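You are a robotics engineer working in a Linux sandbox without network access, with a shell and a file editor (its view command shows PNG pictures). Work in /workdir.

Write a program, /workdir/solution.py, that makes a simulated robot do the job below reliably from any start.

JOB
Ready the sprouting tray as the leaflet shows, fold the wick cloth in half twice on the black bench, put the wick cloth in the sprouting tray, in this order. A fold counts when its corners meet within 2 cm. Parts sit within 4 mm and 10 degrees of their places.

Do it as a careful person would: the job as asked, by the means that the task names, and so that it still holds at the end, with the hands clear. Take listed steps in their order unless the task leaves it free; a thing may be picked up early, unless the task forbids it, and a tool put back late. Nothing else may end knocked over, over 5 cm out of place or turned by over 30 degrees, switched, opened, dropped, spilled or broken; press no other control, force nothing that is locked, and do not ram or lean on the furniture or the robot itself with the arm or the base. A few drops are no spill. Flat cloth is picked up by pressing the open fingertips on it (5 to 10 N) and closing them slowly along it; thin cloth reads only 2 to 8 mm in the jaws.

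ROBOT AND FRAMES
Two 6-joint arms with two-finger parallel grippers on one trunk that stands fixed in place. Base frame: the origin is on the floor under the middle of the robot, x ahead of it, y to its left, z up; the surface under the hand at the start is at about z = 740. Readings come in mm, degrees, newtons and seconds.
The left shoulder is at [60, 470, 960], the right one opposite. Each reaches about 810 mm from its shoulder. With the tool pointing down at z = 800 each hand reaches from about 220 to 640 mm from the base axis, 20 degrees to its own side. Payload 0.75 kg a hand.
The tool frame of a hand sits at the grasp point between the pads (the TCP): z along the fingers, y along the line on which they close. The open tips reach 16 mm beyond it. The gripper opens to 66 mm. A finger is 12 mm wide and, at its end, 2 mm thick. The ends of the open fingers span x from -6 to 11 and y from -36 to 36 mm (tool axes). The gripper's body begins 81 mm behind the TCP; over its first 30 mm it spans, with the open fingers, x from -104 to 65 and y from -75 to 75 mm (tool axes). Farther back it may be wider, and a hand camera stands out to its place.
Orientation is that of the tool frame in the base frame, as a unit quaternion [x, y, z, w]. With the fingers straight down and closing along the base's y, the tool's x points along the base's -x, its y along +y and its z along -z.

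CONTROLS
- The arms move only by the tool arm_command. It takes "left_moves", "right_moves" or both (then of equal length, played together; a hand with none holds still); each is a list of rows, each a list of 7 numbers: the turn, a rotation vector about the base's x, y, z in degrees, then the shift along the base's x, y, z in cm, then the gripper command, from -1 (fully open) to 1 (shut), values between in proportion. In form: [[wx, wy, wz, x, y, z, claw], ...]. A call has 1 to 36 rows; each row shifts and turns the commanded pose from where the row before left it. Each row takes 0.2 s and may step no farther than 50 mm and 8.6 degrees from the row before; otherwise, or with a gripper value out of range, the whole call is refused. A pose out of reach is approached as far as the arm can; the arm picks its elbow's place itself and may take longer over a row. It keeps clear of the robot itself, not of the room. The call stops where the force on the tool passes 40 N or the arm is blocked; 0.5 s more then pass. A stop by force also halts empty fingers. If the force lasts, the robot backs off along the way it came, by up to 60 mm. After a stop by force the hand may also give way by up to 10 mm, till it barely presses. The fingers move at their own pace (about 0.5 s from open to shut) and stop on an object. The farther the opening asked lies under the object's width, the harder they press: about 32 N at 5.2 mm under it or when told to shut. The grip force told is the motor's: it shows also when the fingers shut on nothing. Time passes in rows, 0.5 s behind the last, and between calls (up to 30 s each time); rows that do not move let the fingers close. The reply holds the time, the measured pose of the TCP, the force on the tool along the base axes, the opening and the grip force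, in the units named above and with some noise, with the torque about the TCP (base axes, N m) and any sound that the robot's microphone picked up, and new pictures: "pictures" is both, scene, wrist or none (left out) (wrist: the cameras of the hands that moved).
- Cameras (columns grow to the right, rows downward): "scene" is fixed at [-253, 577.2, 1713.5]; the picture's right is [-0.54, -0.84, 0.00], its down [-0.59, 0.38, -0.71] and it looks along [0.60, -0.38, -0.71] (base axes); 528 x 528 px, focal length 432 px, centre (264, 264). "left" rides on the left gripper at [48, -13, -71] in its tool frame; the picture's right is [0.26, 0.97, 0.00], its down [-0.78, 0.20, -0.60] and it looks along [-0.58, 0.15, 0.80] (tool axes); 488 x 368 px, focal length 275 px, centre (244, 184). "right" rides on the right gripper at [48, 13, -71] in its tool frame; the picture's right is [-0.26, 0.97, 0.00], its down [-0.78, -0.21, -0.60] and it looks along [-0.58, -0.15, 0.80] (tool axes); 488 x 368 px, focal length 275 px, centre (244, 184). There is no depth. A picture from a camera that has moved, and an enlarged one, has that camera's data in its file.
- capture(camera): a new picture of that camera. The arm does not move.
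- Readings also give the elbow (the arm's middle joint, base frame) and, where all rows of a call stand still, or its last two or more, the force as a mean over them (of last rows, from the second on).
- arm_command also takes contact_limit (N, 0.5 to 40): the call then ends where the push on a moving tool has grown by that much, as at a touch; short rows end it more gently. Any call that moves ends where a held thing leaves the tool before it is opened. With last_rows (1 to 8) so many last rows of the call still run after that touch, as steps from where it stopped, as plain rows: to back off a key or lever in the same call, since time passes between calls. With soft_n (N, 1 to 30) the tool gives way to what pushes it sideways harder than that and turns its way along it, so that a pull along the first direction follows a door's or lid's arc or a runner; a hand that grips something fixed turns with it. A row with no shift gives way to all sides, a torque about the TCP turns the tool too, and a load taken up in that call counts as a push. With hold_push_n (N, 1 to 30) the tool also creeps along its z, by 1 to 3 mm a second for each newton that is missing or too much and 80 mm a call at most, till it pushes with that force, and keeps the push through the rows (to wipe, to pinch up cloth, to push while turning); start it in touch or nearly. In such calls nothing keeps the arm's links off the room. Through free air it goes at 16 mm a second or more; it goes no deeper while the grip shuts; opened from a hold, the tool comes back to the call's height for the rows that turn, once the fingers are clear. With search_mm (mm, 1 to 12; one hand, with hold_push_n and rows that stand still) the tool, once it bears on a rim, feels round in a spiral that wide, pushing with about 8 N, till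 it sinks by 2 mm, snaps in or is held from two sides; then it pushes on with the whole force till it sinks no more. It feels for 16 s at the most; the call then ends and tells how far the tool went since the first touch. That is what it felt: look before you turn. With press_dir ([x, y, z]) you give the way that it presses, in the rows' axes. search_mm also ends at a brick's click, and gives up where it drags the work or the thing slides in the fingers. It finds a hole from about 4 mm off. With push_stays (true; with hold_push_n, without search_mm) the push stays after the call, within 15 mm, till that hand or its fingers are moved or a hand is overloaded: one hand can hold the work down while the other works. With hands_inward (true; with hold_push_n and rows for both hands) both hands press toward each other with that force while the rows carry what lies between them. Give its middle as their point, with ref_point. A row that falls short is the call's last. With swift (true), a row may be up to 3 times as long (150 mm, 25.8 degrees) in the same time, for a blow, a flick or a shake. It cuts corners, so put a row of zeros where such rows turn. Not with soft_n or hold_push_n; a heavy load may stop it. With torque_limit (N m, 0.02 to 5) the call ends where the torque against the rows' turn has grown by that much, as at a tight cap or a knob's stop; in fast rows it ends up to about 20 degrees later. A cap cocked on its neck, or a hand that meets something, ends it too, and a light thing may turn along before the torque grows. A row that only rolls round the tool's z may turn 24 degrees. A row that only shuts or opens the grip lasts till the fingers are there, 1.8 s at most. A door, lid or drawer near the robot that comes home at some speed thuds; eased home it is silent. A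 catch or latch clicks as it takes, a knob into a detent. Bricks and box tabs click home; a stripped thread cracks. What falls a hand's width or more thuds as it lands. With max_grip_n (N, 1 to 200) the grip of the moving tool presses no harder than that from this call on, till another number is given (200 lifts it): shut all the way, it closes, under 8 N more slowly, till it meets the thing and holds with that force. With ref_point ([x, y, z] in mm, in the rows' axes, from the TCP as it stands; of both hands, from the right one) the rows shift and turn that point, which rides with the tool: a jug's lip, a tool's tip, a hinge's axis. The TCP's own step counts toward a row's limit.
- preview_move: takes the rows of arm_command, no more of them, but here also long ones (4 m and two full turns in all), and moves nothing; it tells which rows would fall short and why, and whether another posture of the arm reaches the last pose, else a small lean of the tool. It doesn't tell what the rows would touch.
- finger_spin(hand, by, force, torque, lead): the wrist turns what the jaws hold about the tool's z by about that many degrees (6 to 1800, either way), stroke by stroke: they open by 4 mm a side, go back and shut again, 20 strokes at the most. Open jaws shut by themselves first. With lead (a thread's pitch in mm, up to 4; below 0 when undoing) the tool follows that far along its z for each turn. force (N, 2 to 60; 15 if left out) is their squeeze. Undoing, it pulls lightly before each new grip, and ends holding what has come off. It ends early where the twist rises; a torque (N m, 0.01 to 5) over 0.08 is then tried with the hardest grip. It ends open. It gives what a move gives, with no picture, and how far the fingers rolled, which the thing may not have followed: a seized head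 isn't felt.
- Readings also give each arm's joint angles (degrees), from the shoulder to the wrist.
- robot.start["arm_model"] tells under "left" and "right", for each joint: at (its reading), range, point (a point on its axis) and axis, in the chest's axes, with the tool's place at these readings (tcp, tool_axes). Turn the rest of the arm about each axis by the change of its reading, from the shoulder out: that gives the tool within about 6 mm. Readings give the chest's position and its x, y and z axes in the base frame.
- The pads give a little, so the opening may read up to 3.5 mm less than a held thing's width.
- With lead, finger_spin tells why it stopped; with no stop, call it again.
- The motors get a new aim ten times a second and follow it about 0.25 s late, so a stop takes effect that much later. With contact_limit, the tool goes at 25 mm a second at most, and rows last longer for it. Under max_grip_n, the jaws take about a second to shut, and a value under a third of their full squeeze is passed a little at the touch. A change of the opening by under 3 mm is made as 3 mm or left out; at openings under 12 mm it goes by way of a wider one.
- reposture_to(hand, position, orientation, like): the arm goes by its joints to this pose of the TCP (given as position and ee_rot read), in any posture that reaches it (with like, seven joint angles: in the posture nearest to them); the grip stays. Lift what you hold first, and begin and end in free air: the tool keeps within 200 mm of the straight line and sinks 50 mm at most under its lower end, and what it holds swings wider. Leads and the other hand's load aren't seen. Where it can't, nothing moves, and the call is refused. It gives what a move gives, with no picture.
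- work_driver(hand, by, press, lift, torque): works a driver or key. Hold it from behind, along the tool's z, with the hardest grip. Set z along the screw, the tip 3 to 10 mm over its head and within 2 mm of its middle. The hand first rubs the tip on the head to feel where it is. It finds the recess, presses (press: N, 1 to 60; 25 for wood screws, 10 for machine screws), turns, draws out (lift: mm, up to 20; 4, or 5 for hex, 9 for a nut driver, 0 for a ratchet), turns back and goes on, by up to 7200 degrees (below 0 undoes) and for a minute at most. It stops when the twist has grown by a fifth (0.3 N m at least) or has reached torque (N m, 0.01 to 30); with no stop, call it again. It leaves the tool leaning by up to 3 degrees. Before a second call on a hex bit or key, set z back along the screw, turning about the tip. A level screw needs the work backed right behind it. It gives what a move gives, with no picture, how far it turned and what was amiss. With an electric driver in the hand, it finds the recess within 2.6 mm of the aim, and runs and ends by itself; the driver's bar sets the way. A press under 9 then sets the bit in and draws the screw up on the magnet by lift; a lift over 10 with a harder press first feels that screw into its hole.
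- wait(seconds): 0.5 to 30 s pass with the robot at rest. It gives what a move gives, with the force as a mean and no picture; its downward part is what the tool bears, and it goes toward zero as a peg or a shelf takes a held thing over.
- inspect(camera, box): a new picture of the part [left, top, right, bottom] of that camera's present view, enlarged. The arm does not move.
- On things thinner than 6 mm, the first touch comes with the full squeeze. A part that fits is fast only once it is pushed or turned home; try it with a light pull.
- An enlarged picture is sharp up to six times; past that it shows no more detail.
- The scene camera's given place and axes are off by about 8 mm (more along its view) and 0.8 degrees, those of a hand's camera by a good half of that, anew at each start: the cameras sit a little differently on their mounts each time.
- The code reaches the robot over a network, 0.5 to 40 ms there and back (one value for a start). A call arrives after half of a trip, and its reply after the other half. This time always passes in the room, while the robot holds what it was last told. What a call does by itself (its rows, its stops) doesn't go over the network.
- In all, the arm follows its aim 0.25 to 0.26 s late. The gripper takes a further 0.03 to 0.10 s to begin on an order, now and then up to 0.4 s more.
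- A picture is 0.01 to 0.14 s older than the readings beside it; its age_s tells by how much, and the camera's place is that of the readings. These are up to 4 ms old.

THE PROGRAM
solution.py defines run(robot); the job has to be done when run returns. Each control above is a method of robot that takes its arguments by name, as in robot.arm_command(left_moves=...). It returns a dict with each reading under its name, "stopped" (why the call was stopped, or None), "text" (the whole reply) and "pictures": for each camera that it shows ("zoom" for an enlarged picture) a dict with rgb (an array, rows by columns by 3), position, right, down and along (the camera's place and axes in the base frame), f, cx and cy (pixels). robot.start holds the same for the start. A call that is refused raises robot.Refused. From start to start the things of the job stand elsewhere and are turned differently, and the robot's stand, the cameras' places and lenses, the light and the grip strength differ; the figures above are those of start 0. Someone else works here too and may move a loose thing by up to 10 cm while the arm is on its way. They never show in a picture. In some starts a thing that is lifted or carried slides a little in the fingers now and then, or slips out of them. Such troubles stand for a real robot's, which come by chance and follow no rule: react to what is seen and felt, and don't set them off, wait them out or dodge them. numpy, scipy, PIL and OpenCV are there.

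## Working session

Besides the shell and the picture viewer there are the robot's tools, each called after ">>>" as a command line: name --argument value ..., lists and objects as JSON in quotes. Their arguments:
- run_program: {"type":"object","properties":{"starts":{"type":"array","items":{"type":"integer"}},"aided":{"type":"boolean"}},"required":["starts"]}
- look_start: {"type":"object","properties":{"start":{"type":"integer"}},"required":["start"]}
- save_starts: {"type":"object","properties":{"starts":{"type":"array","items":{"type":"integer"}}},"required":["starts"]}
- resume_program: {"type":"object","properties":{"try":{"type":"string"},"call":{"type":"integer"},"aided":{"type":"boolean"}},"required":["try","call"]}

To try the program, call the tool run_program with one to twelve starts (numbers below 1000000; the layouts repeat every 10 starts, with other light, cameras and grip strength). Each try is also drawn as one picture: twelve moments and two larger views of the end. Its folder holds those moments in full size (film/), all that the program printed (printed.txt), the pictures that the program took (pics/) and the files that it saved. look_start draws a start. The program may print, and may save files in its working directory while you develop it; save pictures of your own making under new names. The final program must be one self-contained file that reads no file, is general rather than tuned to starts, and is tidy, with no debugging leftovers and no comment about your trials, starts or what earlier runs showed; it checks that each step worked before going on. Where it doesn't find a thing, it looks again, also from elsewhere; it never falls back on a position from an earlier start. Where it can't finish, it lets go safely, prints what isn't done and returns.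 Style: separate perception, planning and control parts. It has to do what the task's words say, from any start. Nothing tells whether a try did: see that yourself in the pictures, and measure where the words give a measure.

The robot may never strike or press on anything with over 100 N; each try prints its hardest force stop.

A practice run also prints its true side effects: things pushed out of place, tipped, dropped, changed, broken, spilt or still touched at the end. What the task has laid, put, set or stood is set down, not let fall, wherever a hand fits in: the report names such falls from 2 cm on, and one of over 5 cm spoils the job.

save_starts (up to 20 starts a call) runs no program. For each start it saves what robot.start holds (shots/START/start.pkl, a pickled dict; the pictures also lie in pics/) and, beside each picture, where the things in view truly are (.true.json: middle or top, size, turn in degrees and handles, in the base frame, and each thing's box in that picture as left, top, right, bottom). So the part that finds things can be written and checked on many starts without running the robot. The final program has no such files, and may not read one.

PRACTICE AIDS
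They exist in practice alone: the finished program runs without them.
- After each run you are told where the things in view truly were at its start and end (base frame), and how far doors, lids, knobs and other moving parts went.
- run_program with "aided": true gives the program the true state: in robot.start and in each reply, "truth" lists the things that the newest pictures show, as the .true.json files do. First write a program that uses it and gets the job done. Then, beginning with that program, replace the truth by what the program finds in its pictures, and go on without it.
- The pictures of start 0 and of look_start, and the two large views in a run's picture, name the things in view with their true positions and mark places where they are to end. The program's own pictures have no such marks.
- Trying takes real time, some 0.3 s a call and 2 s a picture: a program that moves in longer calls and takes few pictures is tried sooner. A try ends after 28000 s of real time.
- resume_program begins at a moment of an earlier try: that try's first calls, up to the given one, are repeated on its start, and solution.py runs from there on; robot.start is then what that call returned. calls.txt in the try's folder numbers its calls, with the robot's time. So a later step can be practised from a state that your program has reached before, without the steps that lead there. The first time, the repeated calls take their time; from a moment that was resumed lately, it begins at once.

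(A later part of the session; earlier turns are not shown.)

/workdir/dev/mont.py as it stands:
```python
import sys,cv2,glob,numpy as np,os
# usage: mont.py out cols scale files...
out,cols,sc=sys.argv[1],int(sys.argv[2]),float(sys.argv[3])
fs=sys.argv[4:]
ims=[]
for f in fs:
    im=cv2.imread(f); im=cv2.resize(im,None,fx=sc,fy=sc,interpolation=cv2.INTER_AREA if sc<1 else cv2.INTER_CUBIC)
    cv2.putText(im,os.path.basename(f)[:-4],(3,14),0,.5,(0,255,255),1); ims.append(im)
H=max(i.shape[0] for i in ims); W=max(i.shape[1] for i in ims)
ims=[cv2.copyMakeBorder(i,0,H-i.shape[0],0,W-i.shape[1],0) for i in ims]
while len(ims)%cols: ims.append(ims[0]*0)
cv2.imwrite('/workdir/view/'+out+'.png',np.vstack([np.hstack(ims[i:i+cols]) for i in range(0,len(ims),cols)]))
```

```bash
cd /workdir && cat dev/cfg.py && wc -l src/*.py && cat src/80_cloth.py
```

```text
RESUME=('071_start17','first'); PLAN=['prep','put']; FILM=True; ADHOC=True
def prep(job):
    job.cloth=Cloth(level_frame([468,57,CLOTH_Z],0.0),QUARTERED)
    job.body.move({hand: [shifted(hand.pose, [-55, hand.sign * 70, 60])] for hand in job.body.hands.values()})
    job.watch.seen=np.uint8(1)
    job.watch.tray_moved=lambda: False
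  108 src/00_geometry.py
  131 src/10_model.py
  328 src/20_vision.py
  201 src/30_things.py
  126 src/40_cloth.py
  230 src/50_control.py
   85 src/60_plan.py
  313 src/70_parts.py
  440 src/80_cloth.py
   87 src/90_run.py
 2049 total
# ============================================================================
# The job: folding the cloth and laying it in the tray
# ============================================================================

PINCH_OPENING = 46.0
PINCH_PUSH = 8.0
SLIDE_PUSH = 8.0
CREASE_PULL = 10.0      # how much farther apart the hands are sent than they pinched, to keep the crease taut
HOLDS_CLOTH = 0.5       # the least opening of jaws with cloth in them
OVERHANG = 26.0         # of the cloth over the bench's edge, where the fingers can take it by its faces
FLAP_LEAN = 40.0
FOLD_OPENING = 50.0
FOLD_PINCH = 18.0
RETREAT = 10.0
SPRING = 8.0            # how far the turned half creeps on when it is let go


def check_cloth_held(hands):
    if any(hand.opening < HOLDS_CLOTH for hand in hands):
        raise Dropped("the wick cloth slipped out of the fingers")


def move_cloth(body, routes, taut=True):
    """Move the hands that hold the cloth, and make sure that they got there with it."""
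    stopped = body.move(routes, STEADY, pressing=taut)
    note("moved", *(difference(hand.pose, poses[-1]) for hand, poses in routes.items()))
    check_cloth_held(routes)
    if stopped:
        raise Trouble(f"a hand with the wick cloth was stopped ({stopped})")


def find_bench_edge(hand):
    """The x of the bench's edge next to the robot."""
    for x, y in ((310, 240), (260, 300), (380, 200)):
        hand.move(*over(hand, aimed([x, hand.sign * y, 900.0], -90.0 * hand.sign, 0.0)))
        edge = sight_bench_edge(hand.look(), [x - 25.0, hand.sign * (y - 20.0)], 45.0, 60.0)
        if edge is not None:
            return edge
    raise Trouble("the bench's edge was not found")


def find_open_cloth(body, cloth):
    """Each hand looks at the cloth from over its own side of it. Returns the cloth and the hands' pictures."""
    hands = list(body.hands.values())
    elsewhere = [[-90, 0, 0], [90, 90, 0], [0, -180, 0]]
    for hand in hands:
        hand.aperture = PINCH_OPENING
    for _ in range(6):
        lookouts = {hand: cloth.pose @ aimed([0.0, hand.sign * (OPEN[1] / 2 + 25), 190.0], -90.0 * hand.sign, 0.0)
                    for hand in hands}
        body.move({hand: over(hand, within_reach(hand, pose)) for hand, pose in lookouts.items()})
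        pictures = {hand: hand.look() for hand in hands}
        found, share = sight_cloth(list(pictures.values()), cloth, 130.0, 45.0)
        note("cloth", found.middle, yaw_of(found.pose), share)
        if share > 0.75:
            near = np.abs(difference(found.pose, cloth.pose) / [25, 25, 25, 10, 10, 10]).max() < 1.0
            cloth = Cloth(level_frame(found.middle, (yaw_of(found.pose) + 45.0) % 90.0 - 45.0), OPEN)
            if near:
                return cloth, pictures
        elif elsewhere:
            cloth = Cloth(shifted(cloth.pose, elsewhere.pop(0)), OPEN)
        else:
            break
    raise Trouble("the wick cloth was not found lying flat")


def corner_place(picture, corner, span):
    """Where a corner is by this picture, else where it is believed to be."""
    place = sight_corner(picture, corner, span)
    note("  corner", corner[:3, 3], place)
    return corner[:3, 3] if place is None else place


def side_grip(hand, cloth, picture):
    """The pose in which a hand pinches the middle of the edge on its own side."""
    near, far = (corner_place(picture, cloth.corner(along, hand.sign), 16.0) for along in (-1, 1))
    inward = heading(azimuth_of(far - near) - 90.0 * hand.sign)
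    hem = sight_hem(picture, (near + far) / 2, inward, 14.0)
    note("  hem", hem)
    return eased(hand, aimed(hem + 10.0 * inward + UP, azimuth_of(inward), 0.0), -inward, 20.0)


def pinch_up(body, cloth, grips):
    """Pinch the flat cloth with each hand in its pose, if it still lies there. Returns whether they all have it."""
    body.move({hand: [shifted(pose, UP * 40)] for hand, pose in grips.items()})
    pictures = {hand: hand.look() for hand in grips}
    note("in place", outline_share(pictures.values(), cloth))
    if outline_share(pictures.values(), cloth) < 0.5:
        return False
    body.move({hand: [shifted(pose, UP * 12)] for hand, pose in grips.items()}, SLOW)
    for hand, pose in grips.items():
        hand.settle(shifted(pose, UP * 10), level=1.5, height=4.0)
    body.move({hand: [pose] for hand, pose in grips.items()}, SLOW)
    body.pinch(list(grips), PINCH_PUSH)
    note("pinched", *((difference(hand.pose, pose)[:3], hand.opening) for hand, pose in grips.items()))
    if any(hand.opening < HOLDS_CLOTH for hand in grips):
        let_go(body, list(grips))
        return False
    return True


def let_go(body, hands, rise=70.0):
    body.set_openings({hand: 24.0 for hand in hands})
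    body.move({hand: [within_reach(hand, shifted(hand.pose, UP * rise))] for hand in hands}, 2 * SLOW)


def find_folded_cloth(body, cloth):
    """The right hand looks for the folded cloth from over where it should be, then from elsewhere.

    Returns the cloth and the picture that shows it.
    """
    left, right = body.hands.values()
    left.aperture = right.aperture = FULL_OPENING
    height = 90.0 + 0.55 * cloth.size[0]
    for span, azimuth, back, up in ((45, 10, 70, height), (130, 45, 130, 290), (130, 90, 150, 260), (130, 0, 60, 290)):
        lookout = within_reach(right, aimed(cloth.middle - back * heading(azimuth) + up * UP, azimuth, 0.0))
        body.move({left: over(left, rest_pose(left)), right: over(right, lookout, 860.0)})
        picture = right.look()
        found, share = sight_cloth([picture], cloth, span, 12.0 + span / 4)
        note("folded", found.middle, yaw_of(found.pose), share)
        if share > 0.65:
            return found, picture
    raise Trouble("the wick cloth was not found lying neatly folded")


def crease_pose(hand, crease, length, roll):
    """The hand at its end of the crease, whose frame lies at the left end, with the fingers rolled toward the hems."""
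    end = aimed([0.0, 0.0 if hand.sign > 0 else -length, 0.0], -90.0 * hand.sign, 0.0)
    return eased(hand, crease @ leaned(end, [0.0, -roll, 0.0]), [0, hand.sign, 0], 20.0)


def press_on_cloth(hand, pose):
    """Set the open fingertips on the cloth from above, and lean on it till the hand's load is taken away."""
    hand.move(pose, speed=SLOW)
    hand.load = -SLIDE_PUSH
    hand.body.follow({hand: [hand.pose] * 2}, pressing=True)
    note("pressed", difference(hand.pose, pose), hand.force)


def swing_halved(body, pivot, length):
    """The left hand keeps its pinch while the right one presses on the other end and draws it to the bench's edge."""
    left, right = body.hands.values()
    touch = aimed([62.0, 42.0 - length, 3.0], 90.0, 0.0)
    creases = [level_frame(pivot + [16 * (done ** 2 - 1), 9 * (done - 1), 0], -20 - 70 * done)
               for done in np.linspace(0, 1, 7)]
    right.set_opening(24.0)
    right.move(backed(right.pose, 30.0), shifted(creases[0] @ touch, UP * 35), speed=FAST, opening=PINCH_OPENING)
    press_on_cloth(right, creases[0] @ touch)
    body.move({left: [crease_pose(left, shifted(crease, UP * (20 - 1.5 * index)), length, 36 - 4 * index)
                      for index, crease in enumerate(creases[1:])],
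               right: [within_reach(right, crease @ touch) for crease in creases[1:]]}, STEADY, pressing=True)
    note("swung", left.tip, right.tip, carry(creases[-1] @ touch, FINGERTIP), right.force)
    note("film", (500, -20, 770))
    right.load = 0.0
    left.set_opening(24.0)
    body.move({left: [backed(left.pose, 50.0)], right: [backed(right.pose, 50.0)]}, 2 * SLOW)


def fold_first(body, cloth, corner):
    """Lift the cloth by the middles of two edges, so that its halves hang together, and lay it down doubled.

    The fingers roll as it is laid, or the lower half would come out short. It is then swung round on the bench till
    the crease is on the left and two of its corners are at the given place. Returns the halved cloth.
    """
    left, right = hands = list(body.hands.values())
    for _ in range(4):
        cloth, pictures = find_open_cloth(body, cloth)
        if pinch_up(body, cloth, {hand: side_grip(hand, cloth, picture) for hand, picture in pictures.items()}):
            break
    else:
        raise Trouble("the wick cloth could not be pinched up")
    length, yaw = np.linalg.norm(left.tip - right.tip) + CREASE_PULL, azimuth_of(left.tip - right.tip) - 90.0
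    pivot = np.array([corner[0] + length - 11.0, corner[1] + 138.0, CLOTH_Z])

    def holding(hand, offset, turn, roll):
        return crease_pose(hand, level_frame(pivot + offset, turn), length, roll)

    lifting = [(left.tip - pivot + UP * 60, yaw, 0), ([56, -45, 160], -10, 30), ([126, -58, 155], -20, 62)]
    laying = [([112, -53, 128], -20, 62), ([68, -38, 85], -20, 62), ([24, -22, 45], -20, 55), ([-16, -9, 22], -20, 40)]
    for path in (lifting, laying):
        move_cloth(body, {hand: [holding(hand, *stage) for stage in path] for hand in hands})
        note("film", (500, -20, 770))
    swing_halved(body, pivot, length)
    halved = Cloth(level_frame(pivot + [6.0 - length / 2, -63.0, 0.0], 0.0), HALVED)
    for hand in hands:
        hand.aperture = FULL_OPENING
    body.move({hand: [holding(hand, [10, -63, 150], -90, 0)] for hand in hands})
    found, share = sight_cloth([hand.look() for hand in hands], halved, 50.0, 15.0)
    note("halved", found.middle, yaw_of(found.pose), share)
    return found if share > 0.75 else find_folded_cloth(body, halved)[0]


def slide_cloth(hand, corner, goal):
    """Press the open fingertips on the folded cloth, and slide its near right corner from one frame to another."""
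    touch = level_frame([0, 0, 0], -45.0) @ aimed([56.0, 52.0, 3.0], 0.0, 0.0)
    start, end = (eased(hand, pose @ touch, (pose @ touch)[:3, 0], 25.0) for pose in (corner, goal))
    hand.aperture = PINCH_OPENING
    hand.move(*over(hand, shifted(start, UP * 35), 820.0))
    press_on_cloth(hand, start)
    end = shifted(end, goal[:3, :3] @ corner[:3, :3].T @ (hand.tip - carry(start, FINGERTIP)) * [1, 1, 0])
    hand.move(end, speed=12.0, pressing=True)
    note("slid", difference(hand.pose, end), hand.force)
    lag = (carry(end, FINGERTIP) - hand.tip) * [1, 1, 0]
    if abs(lag[0]) > 2.0:
        hand.move(shifted(end, lag), speed=SLOW, pressing=True)
        note("slid", difference(hand.pose, end), hand.force)
    hand.body.follow({hand: [hand.pose] * 2}, pressing=True)
    hand.load = 0.0
    hand.shift(UP * 30, SLOW)


def flap_pose(hand, point, spin, lean=FLAP_LEAN, tilt=0.0):
    """The hand reaches in from its side of the cloth, rolled about its own axis by the spin."""
    return eased(hand, leaned(aimed(point, hand.sign * spin, tilt), [-hand.sign * lean, 0, 0]), [-1, 0, 0], 5.0)


def measure_overhang(body, corners, bench_edge):
    """Each hand looks at its corner from close by. Returns where each corner is and how far it overhangs."""
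    routes = {}
    for hand, corner in corners.items():
        hand.aperture = 52.0
        routes[hand] = over(hand, flap_pose(hand, corner[:3, 3] + [16.0, hand.sign * 30.0, 48.0], 0.0), 850.0)
        routes[hand][1] = shifted(routes[hand][1], [0, hand.sign * 110.0 * (len(corners) - 1), 0])
    body.move(routes)
    places, overhangs = {}, {}
    for hand, corner in corners.items():
        picture = hand.look()
        place = sight_corner(picture, corner, 24.0)
        if place is not None:
            edge = sight_bench_edge(picture, [bench_edge, place[1] + hand.sign * 25.0], 12.0, 36.0) or bench_edge
            side = sight_hem(picture, np.array([edge + 18.0, place[1], CLOTH_Z]), heading(-90.0 * hand.sign), 16.0)
            places[hand], overhangs[hand] = np.r_[place[0], side[1:]], edge - place[0]
            note("  overhang", hand.side, place, edge, side, overhangs[hand])
    return places, overhangs


def edge_grip(hand, place, overhang):
    """The pose from which a hand closes on an overhanging corner.

    The lower finger goes as deep as the corner droops, and as near to the bench's edge as its taper lets it.
    The right hand's corner is one of loose layers; the left hand's is on a crease.
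    """
    bite, depth = (22.0, 15.0) if hand.sign > 0 else (26.0, 15.5)
    depth += 0.8 * np.clip(overhang - OVERHANG, -6.0, 6.0)
    point = [place[0] + overhang - 1.17 * depth + 6.0, place[1] - hand.sign * bite, BENCH_Z + 19.0 - depth]
    for lean, tilt in ((42.0, 3.0), (42.0, 0.0), (42.0, -3.0), (42.0, -6.0), (36.0, -8.0)):
        pose = flap_pose(hand, point, 0.0, lean, tilt)
        if hand.can_follow(shifted(pose, [-11.0, hand.sign * 30.0, -3.0])):
            break
    note("  lean", lean, tilt)
    return pose


def take_overhang(body, places, overhangs):
    """Each hand takes its overhanging corner by the faces. Returns whether they all have it."""
    grips = {hand: edge_grip(hand, place, overhangs[hand]) for hand, place in places.items()}

    def go(speed, *offsets, **options):
        body.move({hand: [shifted(pose, [-back, hand.sign * out, up]) for back, out, up in offsets]
                   for hand, pose in grips.items()}, speed, **options)

    go(1.5 * SLOW, (9, 30, 32), (9, 30, 2))
    go(SLOW, (7, 2, 0), (0, 0, 0), pressing=True)
    note("at", *(difference(hand.pose, pose)[:3] for hand, pose in grips.items()), look=grips)
    touching = {hand: hand.pose for hand in grips}
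    body.move({hand: [shifted(pose, [0, hand.sign * RETREAT, 0])] for hand, pose in touching.items()}, 4.0, opening=16.0)
    note("half", *(difference(hand.pose, pose)[:3] for hand, pose in grips.items()), look=grips)
    body.move({hand: [shifted(pose, [5, max(hand.sign * 6.0, -1.0), 3])] for hand, pose in touching.items()}, 4.0)
    note("in", *(difference(hand.pose, pose)[:3] for hand, pose in grips.items()), look=grips)
    body.set_openings({hand: SHUT for hand in grips})
    note("closed", *((hand.tip, hand.opening) for hand, pose in grips.items()), look=grips)
    if all(hand.opening > 2 * HOLDS_CLOTH for hand in grips):
        return True
    body.set_openings({hand: 40.0 for hand in grips})
    go(1.5 * SLOW, (9, 34, 2), (9, 34, 60))
    return False


def take_at_edge(body, cloth, hands, bench_edge, side):
    """Slide the folded cloth till its near end overhangs the bench's edge, and take it there by its corners.

    side is the y to which its right side is brought if it has to go far. Returns the cloth and the corners' places.
    """
    left, right = body.hands.values()
    for _ in range(5):
        corner = cloth.corner(-1, -1)
        if abs(bench_edge - corner[0, 3] - OVERHANG) < 22.0 and abs(yaw_of(cloth.pose)) < 10.0:
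            places, overhangs = measure_overhang(body, {hand: cloth.corner(-1, hand.sign) for hand in hands}, bench_edge)
            if len(places) < len(hands):
                cloth, _ = find_folded_cloth(body, cloth)
                continue
            if 19.0 < overhangs[right] < 35.0 and 17.0 < overhangs.get(left, OVERHANG) < 42.0:
                if take_overhang(body, places, overhangs):
                    return cloth, places
                continue
            yaw = azimuth_of(places[left] - places[right]) - 90.0 if left in places else yaw_of(cloth.pose)
            corner = level_frame(places[right], yaw + 45.0)
            goal = level_frame(places[right] + [overhangs[right] - OVERHANG + 2.0, 0, 0], 45.0)
        else:
            goal = level_frame([bench_edge - OVERHANG - 1.0, side, CLOTH_Z], 45.0)
        if left in hands:
            left.move(*over(left, rest_pose(left)))
        slide_cloth(right, corner, goal)
        cloth = Cloth(goal @ inverse(cloth.corner(-1, -1)) @ cloth.pose, cloth.size)
    raise Trouble("the wick cloth could not be taken at the bench's edge")


def turn_flap(body, cloth, corners):
    """Carry the held end of the halved cloth over onto its other end and let it go. Returns that end's corners."""
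    left, right = hands = list(body.hands.values())
    along, across = cloth.pose[:3, :2].T
    starts = {hand: hand.tip for hand in hands}
    far = {hand: corners[hand] + along * (HALVED[0] - 4.0) for hand in hands}

    def swung(hand, angle):
        forward = (far[hand] + corners[hand] - 2 * starts[hand]) @ along - SPRING
        travel = forward * along + (far[right] - corners[right]) @ across * across
        travel[2] = BENCH_Z + 16.0 - starts[hand][2]
        slack = min(angle / 30.0, 1.0) * (-9.0 if hand is left else -2.0) * across
        point = starts[hand] + slack + travel * (1 - np.cos(np.radians(angle))) / 2
        spin = np.interp(angle, (0, 90, 130, 160, 180), (0, 85, 138, 150, 153))
        lean = np.interp(angle, (0, 60, 95, 130, 180), (FLAP_LEAN, 62, 62, FLAP_LEAN, 46))
        return flap_pose(hand, point + UP * 110 * np.sin(np.radians(angle)), spin, lean)

    for angles in ((2, *range(15, 130, 15), 130), (145, 162)):
        move_cloth(body, {hand: [swung(hand, angle) for angle in angles] for hand in hands}, taut=False)
        pictures = {hand: hand.look() for hand in hands}
        for hand, other in ((left, right), (right, left)):
            corner = level_frame(far[hand], yaw_of(cloth.corner(1, hand.sign)))
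            span = 25.0 if angles[-1] == 130 else 12.0
            seen = sight_corner(pictures[hand], corner, span)
            note("  far corner", far[hand], seen)
            far[hand] = corner_place(pictures[other], corner, span) if seen is None else seen
    move_cloth(body, {hand: [swung(hand, 171), swung(hand, 180)] for hand in hands}, taut=False)
    note("landed", *((hand.tip, carry(swung(hand, 180), FINGERTIP)) for hand in hands), look=hands)
    body.set_openings({hand: 14.0 for hand in hands})
    note("opened", *(hand.tip for hand in hands), look=hands)
    body.move({hand: [shifted(backed(hand.pose, 32.0), [0, hand.sign * 6.0, 0])] for hand in hands}, SLOW, opening=40.0)
    note("backed", *(hand.tip for hand in hands), look=hands)
    body.move({hand: [shifted(hand.pose, [-15, hand.sign * 20, 60]), shifted(hand.pose, [-70, hand.sign * 90, 110])]
               for hand in hands})
    return far


def fold_second(body, cloth, bench_edge, side):
    """Take the halved cloth's near end at the bench's edge and turn it over. Returns the quartered cloth."""
    cloth, corners = take_at_edge(body, cloth, list(body.hands.values()), bench_edge, side)
    middle = np.mean(list(turn_flap(body, cloth, corners).values()), 0) - cloth.pose[:3, 0] * QUARTERED[0] / 2
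    return Cloth(level_frame(middle, yaw_of(cloth.pose)), QUARTERED)


def basin_of(tray):
    return tray.pose @ level_frame([-131.5, 0.0, 4.0], 0.0)


def fold_grip(hand, cloth, picture):
    """The pose in which a hand pinches the quartered cloth's fold: one fingertip beside it, the other on the layers."""
    along = cloth.pose[:3, 0]
    fold = sight_hem(picture, carry(cloth.pose, [-QUARTERED[0] / 2, -8.0, 0.0]), along, 16.0)
    note("  fold", fold)
    return aimed(fold + FOLD_PINCH * along + 3.0 * UP, yaw_of(cloth.pose) - 90.0, 0.0)


def draw_into_basin(hand, basin, tray_moved):
    """Draw the cloth by its fold over the left rim into the basin, but not into a tray that has been moved."""
    start, turn = carry(inverse(basin), hand.tip), yaw_of(inverse(basin) @ hand.pose) + 180.0

    def drawing(x, y, height, azimuth=0.0):
        return eased(hand, basin @ aimed([x, y, height], azimuth, 0.0), [-1, 0, 0])

    if start[1] > 230.0:
        gate = np.array([-6.0, 165.0])
        bend = azimuth_of(gate - start[:2]) + 90.0
        move_cloth(hand.body, {hand: [drawing(*start[:2], 14, wrap(turn)),
                                      drawing(*(0.55 * start[:2] + 0.45 * gate), 24, 0.5 * bend),
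                                      drawing(*gate, 58, 0.5 * bend)]}, taut=False)
        note("gate", hand.tip, look=[hand]); note("film", hand.tip)
    if tray_moved():
        hand.shift([0.0, 30.0, CLOTH_Z + 6.0 - hand.tip[2]])
        return
    route = [drawing(-6.0, y, height) for y, height in ((130, 60), (80, 58), (20, 32), (-20, 12)) if y < start[1] - 10]
    move_cloth(hand.body, {hand: [shifted(hand.pose, UP * 5), *route, drawing(-6.0, -38.0, 7.0)]}, taut=False)


def put_in_tray(body, cloth, tray, watch):
    """Pinch the quartered cloth by its fold, lay it in the tray's basin and see that it lies there."""
    hand = body.hands["right"]
    for _ in range(5):
        cloth, picture = find_folded_cloth(body, cloth)
        if watch.tray_moved():
            watch.find_tray(hand)
            continue
        miss = carry(inverse(basin_of(tray)), cloth.middle)[:2]
        note("laid", miss, yaw_of(cloth.pose) - yaw_of(basin_of(tray)))
        if np.abs(miss).max() < 40.0:
            return
        hand.aperture = FOLD_OPENING
        if pinch_up(body, cloth, {hand: fold_grip(hand, cloth, picture)}):
            note("held", hand.tip, look=[hand]); note("film", hand.tip)
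            try:
                draw_into_basin(hand, basin_of(tray), watch.tray_moved)
            except Dropped:
                pass
            note("drawn", hand.tip, look=[hand]); note("film", hand.tip)
            trailing = unit(hand.pose[:3, 1] * [1, 1, 0])
            cloth = Cloth(level_frame(np.r_[hand.tip[:2], CLOTH_Z] + 35.0 * trailing, azimuth_of(trailing)), QUARTERED)
            hand.set_opening(FOLD_OPENING, 3)
            note("opened", hand.tip, look=[hand])
            hand.shift(UP * 70.0, 2 * SLOW)
    raise Trouble("the wick cloth does not lie within the tray")


class Watch:
    """Keeps the fixed camera on the tray while the hands are busy elsewhere."""

    def __init__(self, body, tray):
        self.body, self.tray = body, tray
        self.seen = np.uint8(0)
        self.alarm = False
        self.reset()

    def reset(self):
        self.tray_moved()
        self.alarm = False

    def tray_moved(self):
        """Whether the tray's green has shown up, since the last reset, where it had not been."""
        picture = Picture(self.body.call("capture", camera="scene")["pictures"]["scene"])
        green = colour_mask(picture, "green").astype(np.uint8)
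        note("new green", covered_area(picture, green > self.seen, basin_of(self.tray)[:3, 3], 210.0))
        self.alarm |= covered_area(picture, green > self.seen, basin_of(self.tray)[:3, 3], 210.0) > 2000.0
        self.seen = self.seen | cv2.dilate(green, np.ones((5, 5)))
        return self.alarm

    def find_tray(self, hand):
        search(hand, self.tray)
        hand.move(*over(hand, rest_pose(hand)))
        self.reset()
```

>>> resume_program --try "073_start17" --call 95 --aided true

```text
start 17: the program ran to its end; ended at 179 s after 33 calls; force stops 0; side effects: none; picture: runs/081_start17/film.png
truly, at the start (base frame, mm): sprouting tray middle [566.0, -389.0, 753.0], turned -85.0 degrees; drip feeder middle [697.0, 267.0, 789.0], turned -87.0 degrees; dial thermometer middle [506.0, 256.0, 769.0], turned -87.0 degrees; name stake middle [602.0, 262.0, 774.0], turned -87.0 degrees; moisture meter middle [554.0, 259.0, 769.0], turned -87.0 degrees; drip feeder middle [650.0, 264.0, 789.0], turned -87.0 degrees; wick cloth middle [486.0, -56.0, 740.0], its own corners [[325.0, 97.0, 741.0], [333.0, -206.0, 741.0], [637.0, -203.0, 741.0], [629.0, 99.0, 741.0]], 100% lying open; black bench top [615.0, -95.0, 740.0], turned -90.0 degrees; sprouting tray top [544.0, -391.0, 744.0], turned -85.0 degrees
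truly, at the end (base frame, mm): sprouting tray middle [566.0, -389.0, 753.0], turned -85.0 degrees; drip feeder middle [697.0, 267.0, 789.0], turned -87.0 degrees; dial thermometer middle [506.0, 256.0, 769.0], turned -87.0 degrees; name stake middle [602.0, 262.0, 774.0], turned -87.0 degrees; moisture meter middle [554.0, 259.0, 769.0], turned -87.0 degrees; drip feeder middle [650.0, 264.0, 789.0], turned -87.0 degrees; wick cloth middle [515.0, -376.0, 749.0], its own corners [[575.0, -283.0, 745.0], [586.0, -319.0, 751.0], [577.0, -299.0, 747.0], [572.0, -295.0, 746.0]], 26% lying open; sprouting tray top [544.0, -391.0, 744.0], turned -85.0 degrees; socket block middle [602.0, 262.0, 753.0], turned -87.0 degrees; leaflet middle [829.0, -257.0, 873.0], turned -89.0 degrees
```

```bash
cd /workdir && cat dev/rep.sh; dev/rep.sh 12 4 0.9; ls runs/081_start17/ runs/081_start17/pics
```

```text
#!/bin/bash
# rep.sh pictures cols scale: notes and last pictures of the newest run
cd /workdir; date; r=$(ls runs | tail -1); echo "--- $r"; grep -v "== [a-c,e-z]" runs/$r/notes.txt | cut -c1-170 | sed 's/array//g'; cat runs/$r/printed.txt
python3 dev/mont.py a ${2:-5} ${3:-0.8} $(ls runs/$r/pics/*.png | grep -v _scene | tail -$1)
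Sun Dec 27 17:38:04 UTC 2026
--- 081_start17
[50 0s]    TRUE [[549,-19,741],[534,-19,747],[541,-21,742],[545,-16,742]] top 768 open 0.27 spread 15
[50 0s] new green 59712.00
[52 135s] == done prep 
[54 142s] folded [465.2  45.8 741.5] 3.33 1.00
[54 142s] laid [-36.8 437. ] -2.35
[54 142s]   fold [390.8  33.4 741.5]
[55 146s]    text: right hand out of reach, approached as far as the arm can: row 12 (row 12: joint 2 at its end (1 is at the shoulder); short by 7.0 mm and 5.0 degrees)
[57 148s] in place 1.00
[58 149s]    text: right hand out of reach, approached as far as the arm can: row 2 (row 2: joint 2 at its end (1 is at the shoulder); short by 6.0 mm and 0.0 degrees)
[59 150s]    text: right hand out of reach, approached as far as the arm can: row 1 (row 1: joint 2 at its end (1 is at the shoulder); short by 6.0 mm and 0.0 degrees)
[60 151s]    text: right hand out of reach, approached as far as the arm can: row 3 (row 3: joint 2 at its end (1 is at the shoulder); short by 4.0 mm and 0.0 degrees)
[61 152s]    text: right hand out of reach, approached as far as the arm can: row 1 (row 1: joint 2 at its end (1 is at the shoulder); short by 4.0 mm and 0.0 degrees)
[62 152s]    text: right hand out of reach, approached as far as the arm can: row 1 (row 1: joint 2 at its end (1 is at the shoulder); short by 6.0 mm and 0.0 degrees)
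[63 153s]    text: right hand out of reach, approached as far as the arm can: row 1 (row 1: joint 2 at its end (1 is at the shoulder); short by 6.0 mm and 0.0 degrees)
[64 154s]    text: right hand out of reach, approached as far as the arm can: row 1 (row 1: joint 2 at its end (1 is at the shoulder); short by 5.0 mm and 0.0 degrees)
[65 155s]    text: right hand out of reach, approached as far as the arm can: row 2 (row 2: joint 2 at its end (1 is at the shoulder); short by 6.0 mm and 0.0 degrees)
[67 158s] pinched (([ -6. , -12.2,  -2.4]), 9.0)
[68 158s]    TRUE [[528,-29,741],[511,-29,747],[520,-30,742],[524,-25,742]] top 777 open 0.24 spread 17
[68 158s] held [402.8  22.2 742.1]
[71 168s] moved [-6.4  0.7 -5.6 -0.9  2.5  0.3]
[72 168s]    TRUE [[518,-108,741],[536,-136,746],[523,-119,743],[517,-116,742]] top 823 open 0.21 spread 33
[72 168s] gate [ 515.7 -221.4  796.5]
[74 172s] moved [ 2.3  6.6  4.   0.5 -0.5  0.4]
[75 172s]    TRUE [[575,-284,745],[585,-321,751],[577,-301,746],[572,-297,746]] top 781 open 0.24 spread 38
[75 172s] drawn [ 545.3 -417.1  754.9]
[78 175s]    TRUE [[575,-283,745],[586,-319,751],[577,-299,747],[572,-295,746]] top 774 open 0.26 spread 38
[78 175s] opened [ 545.2 -417.3  754.8]
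[81 179s] folded [ 516.3 -365.5  741.5] 99.43 1.00
[81 179s] laid [-26.7  22.7] 93.75
[82 179s] == done put 
runs/081_start17/:
calls.txt
ck_prep.pkl
ck_put.pkl
film
film.png
log.pkl
notes.txt
pics
printed.txt
solution.py

runs/081_start17/pics:
119_scene.json
119_scene.png
121_zoom.json
121_zoom.png
124_right.json
124_right.png
127_right.json
127_right.png
140_right.json
140_right.png
141_zoom.json
141_zoom.png
145_right.json
145_right.png
146_zoom.json
146_zoom.png
148_right.json
148_right.png
149_zoom.json
149_zoom.png
151_right.json
151_right.png
155_right.json
155_right.png
156_zoom.json
156_zoom.png
```

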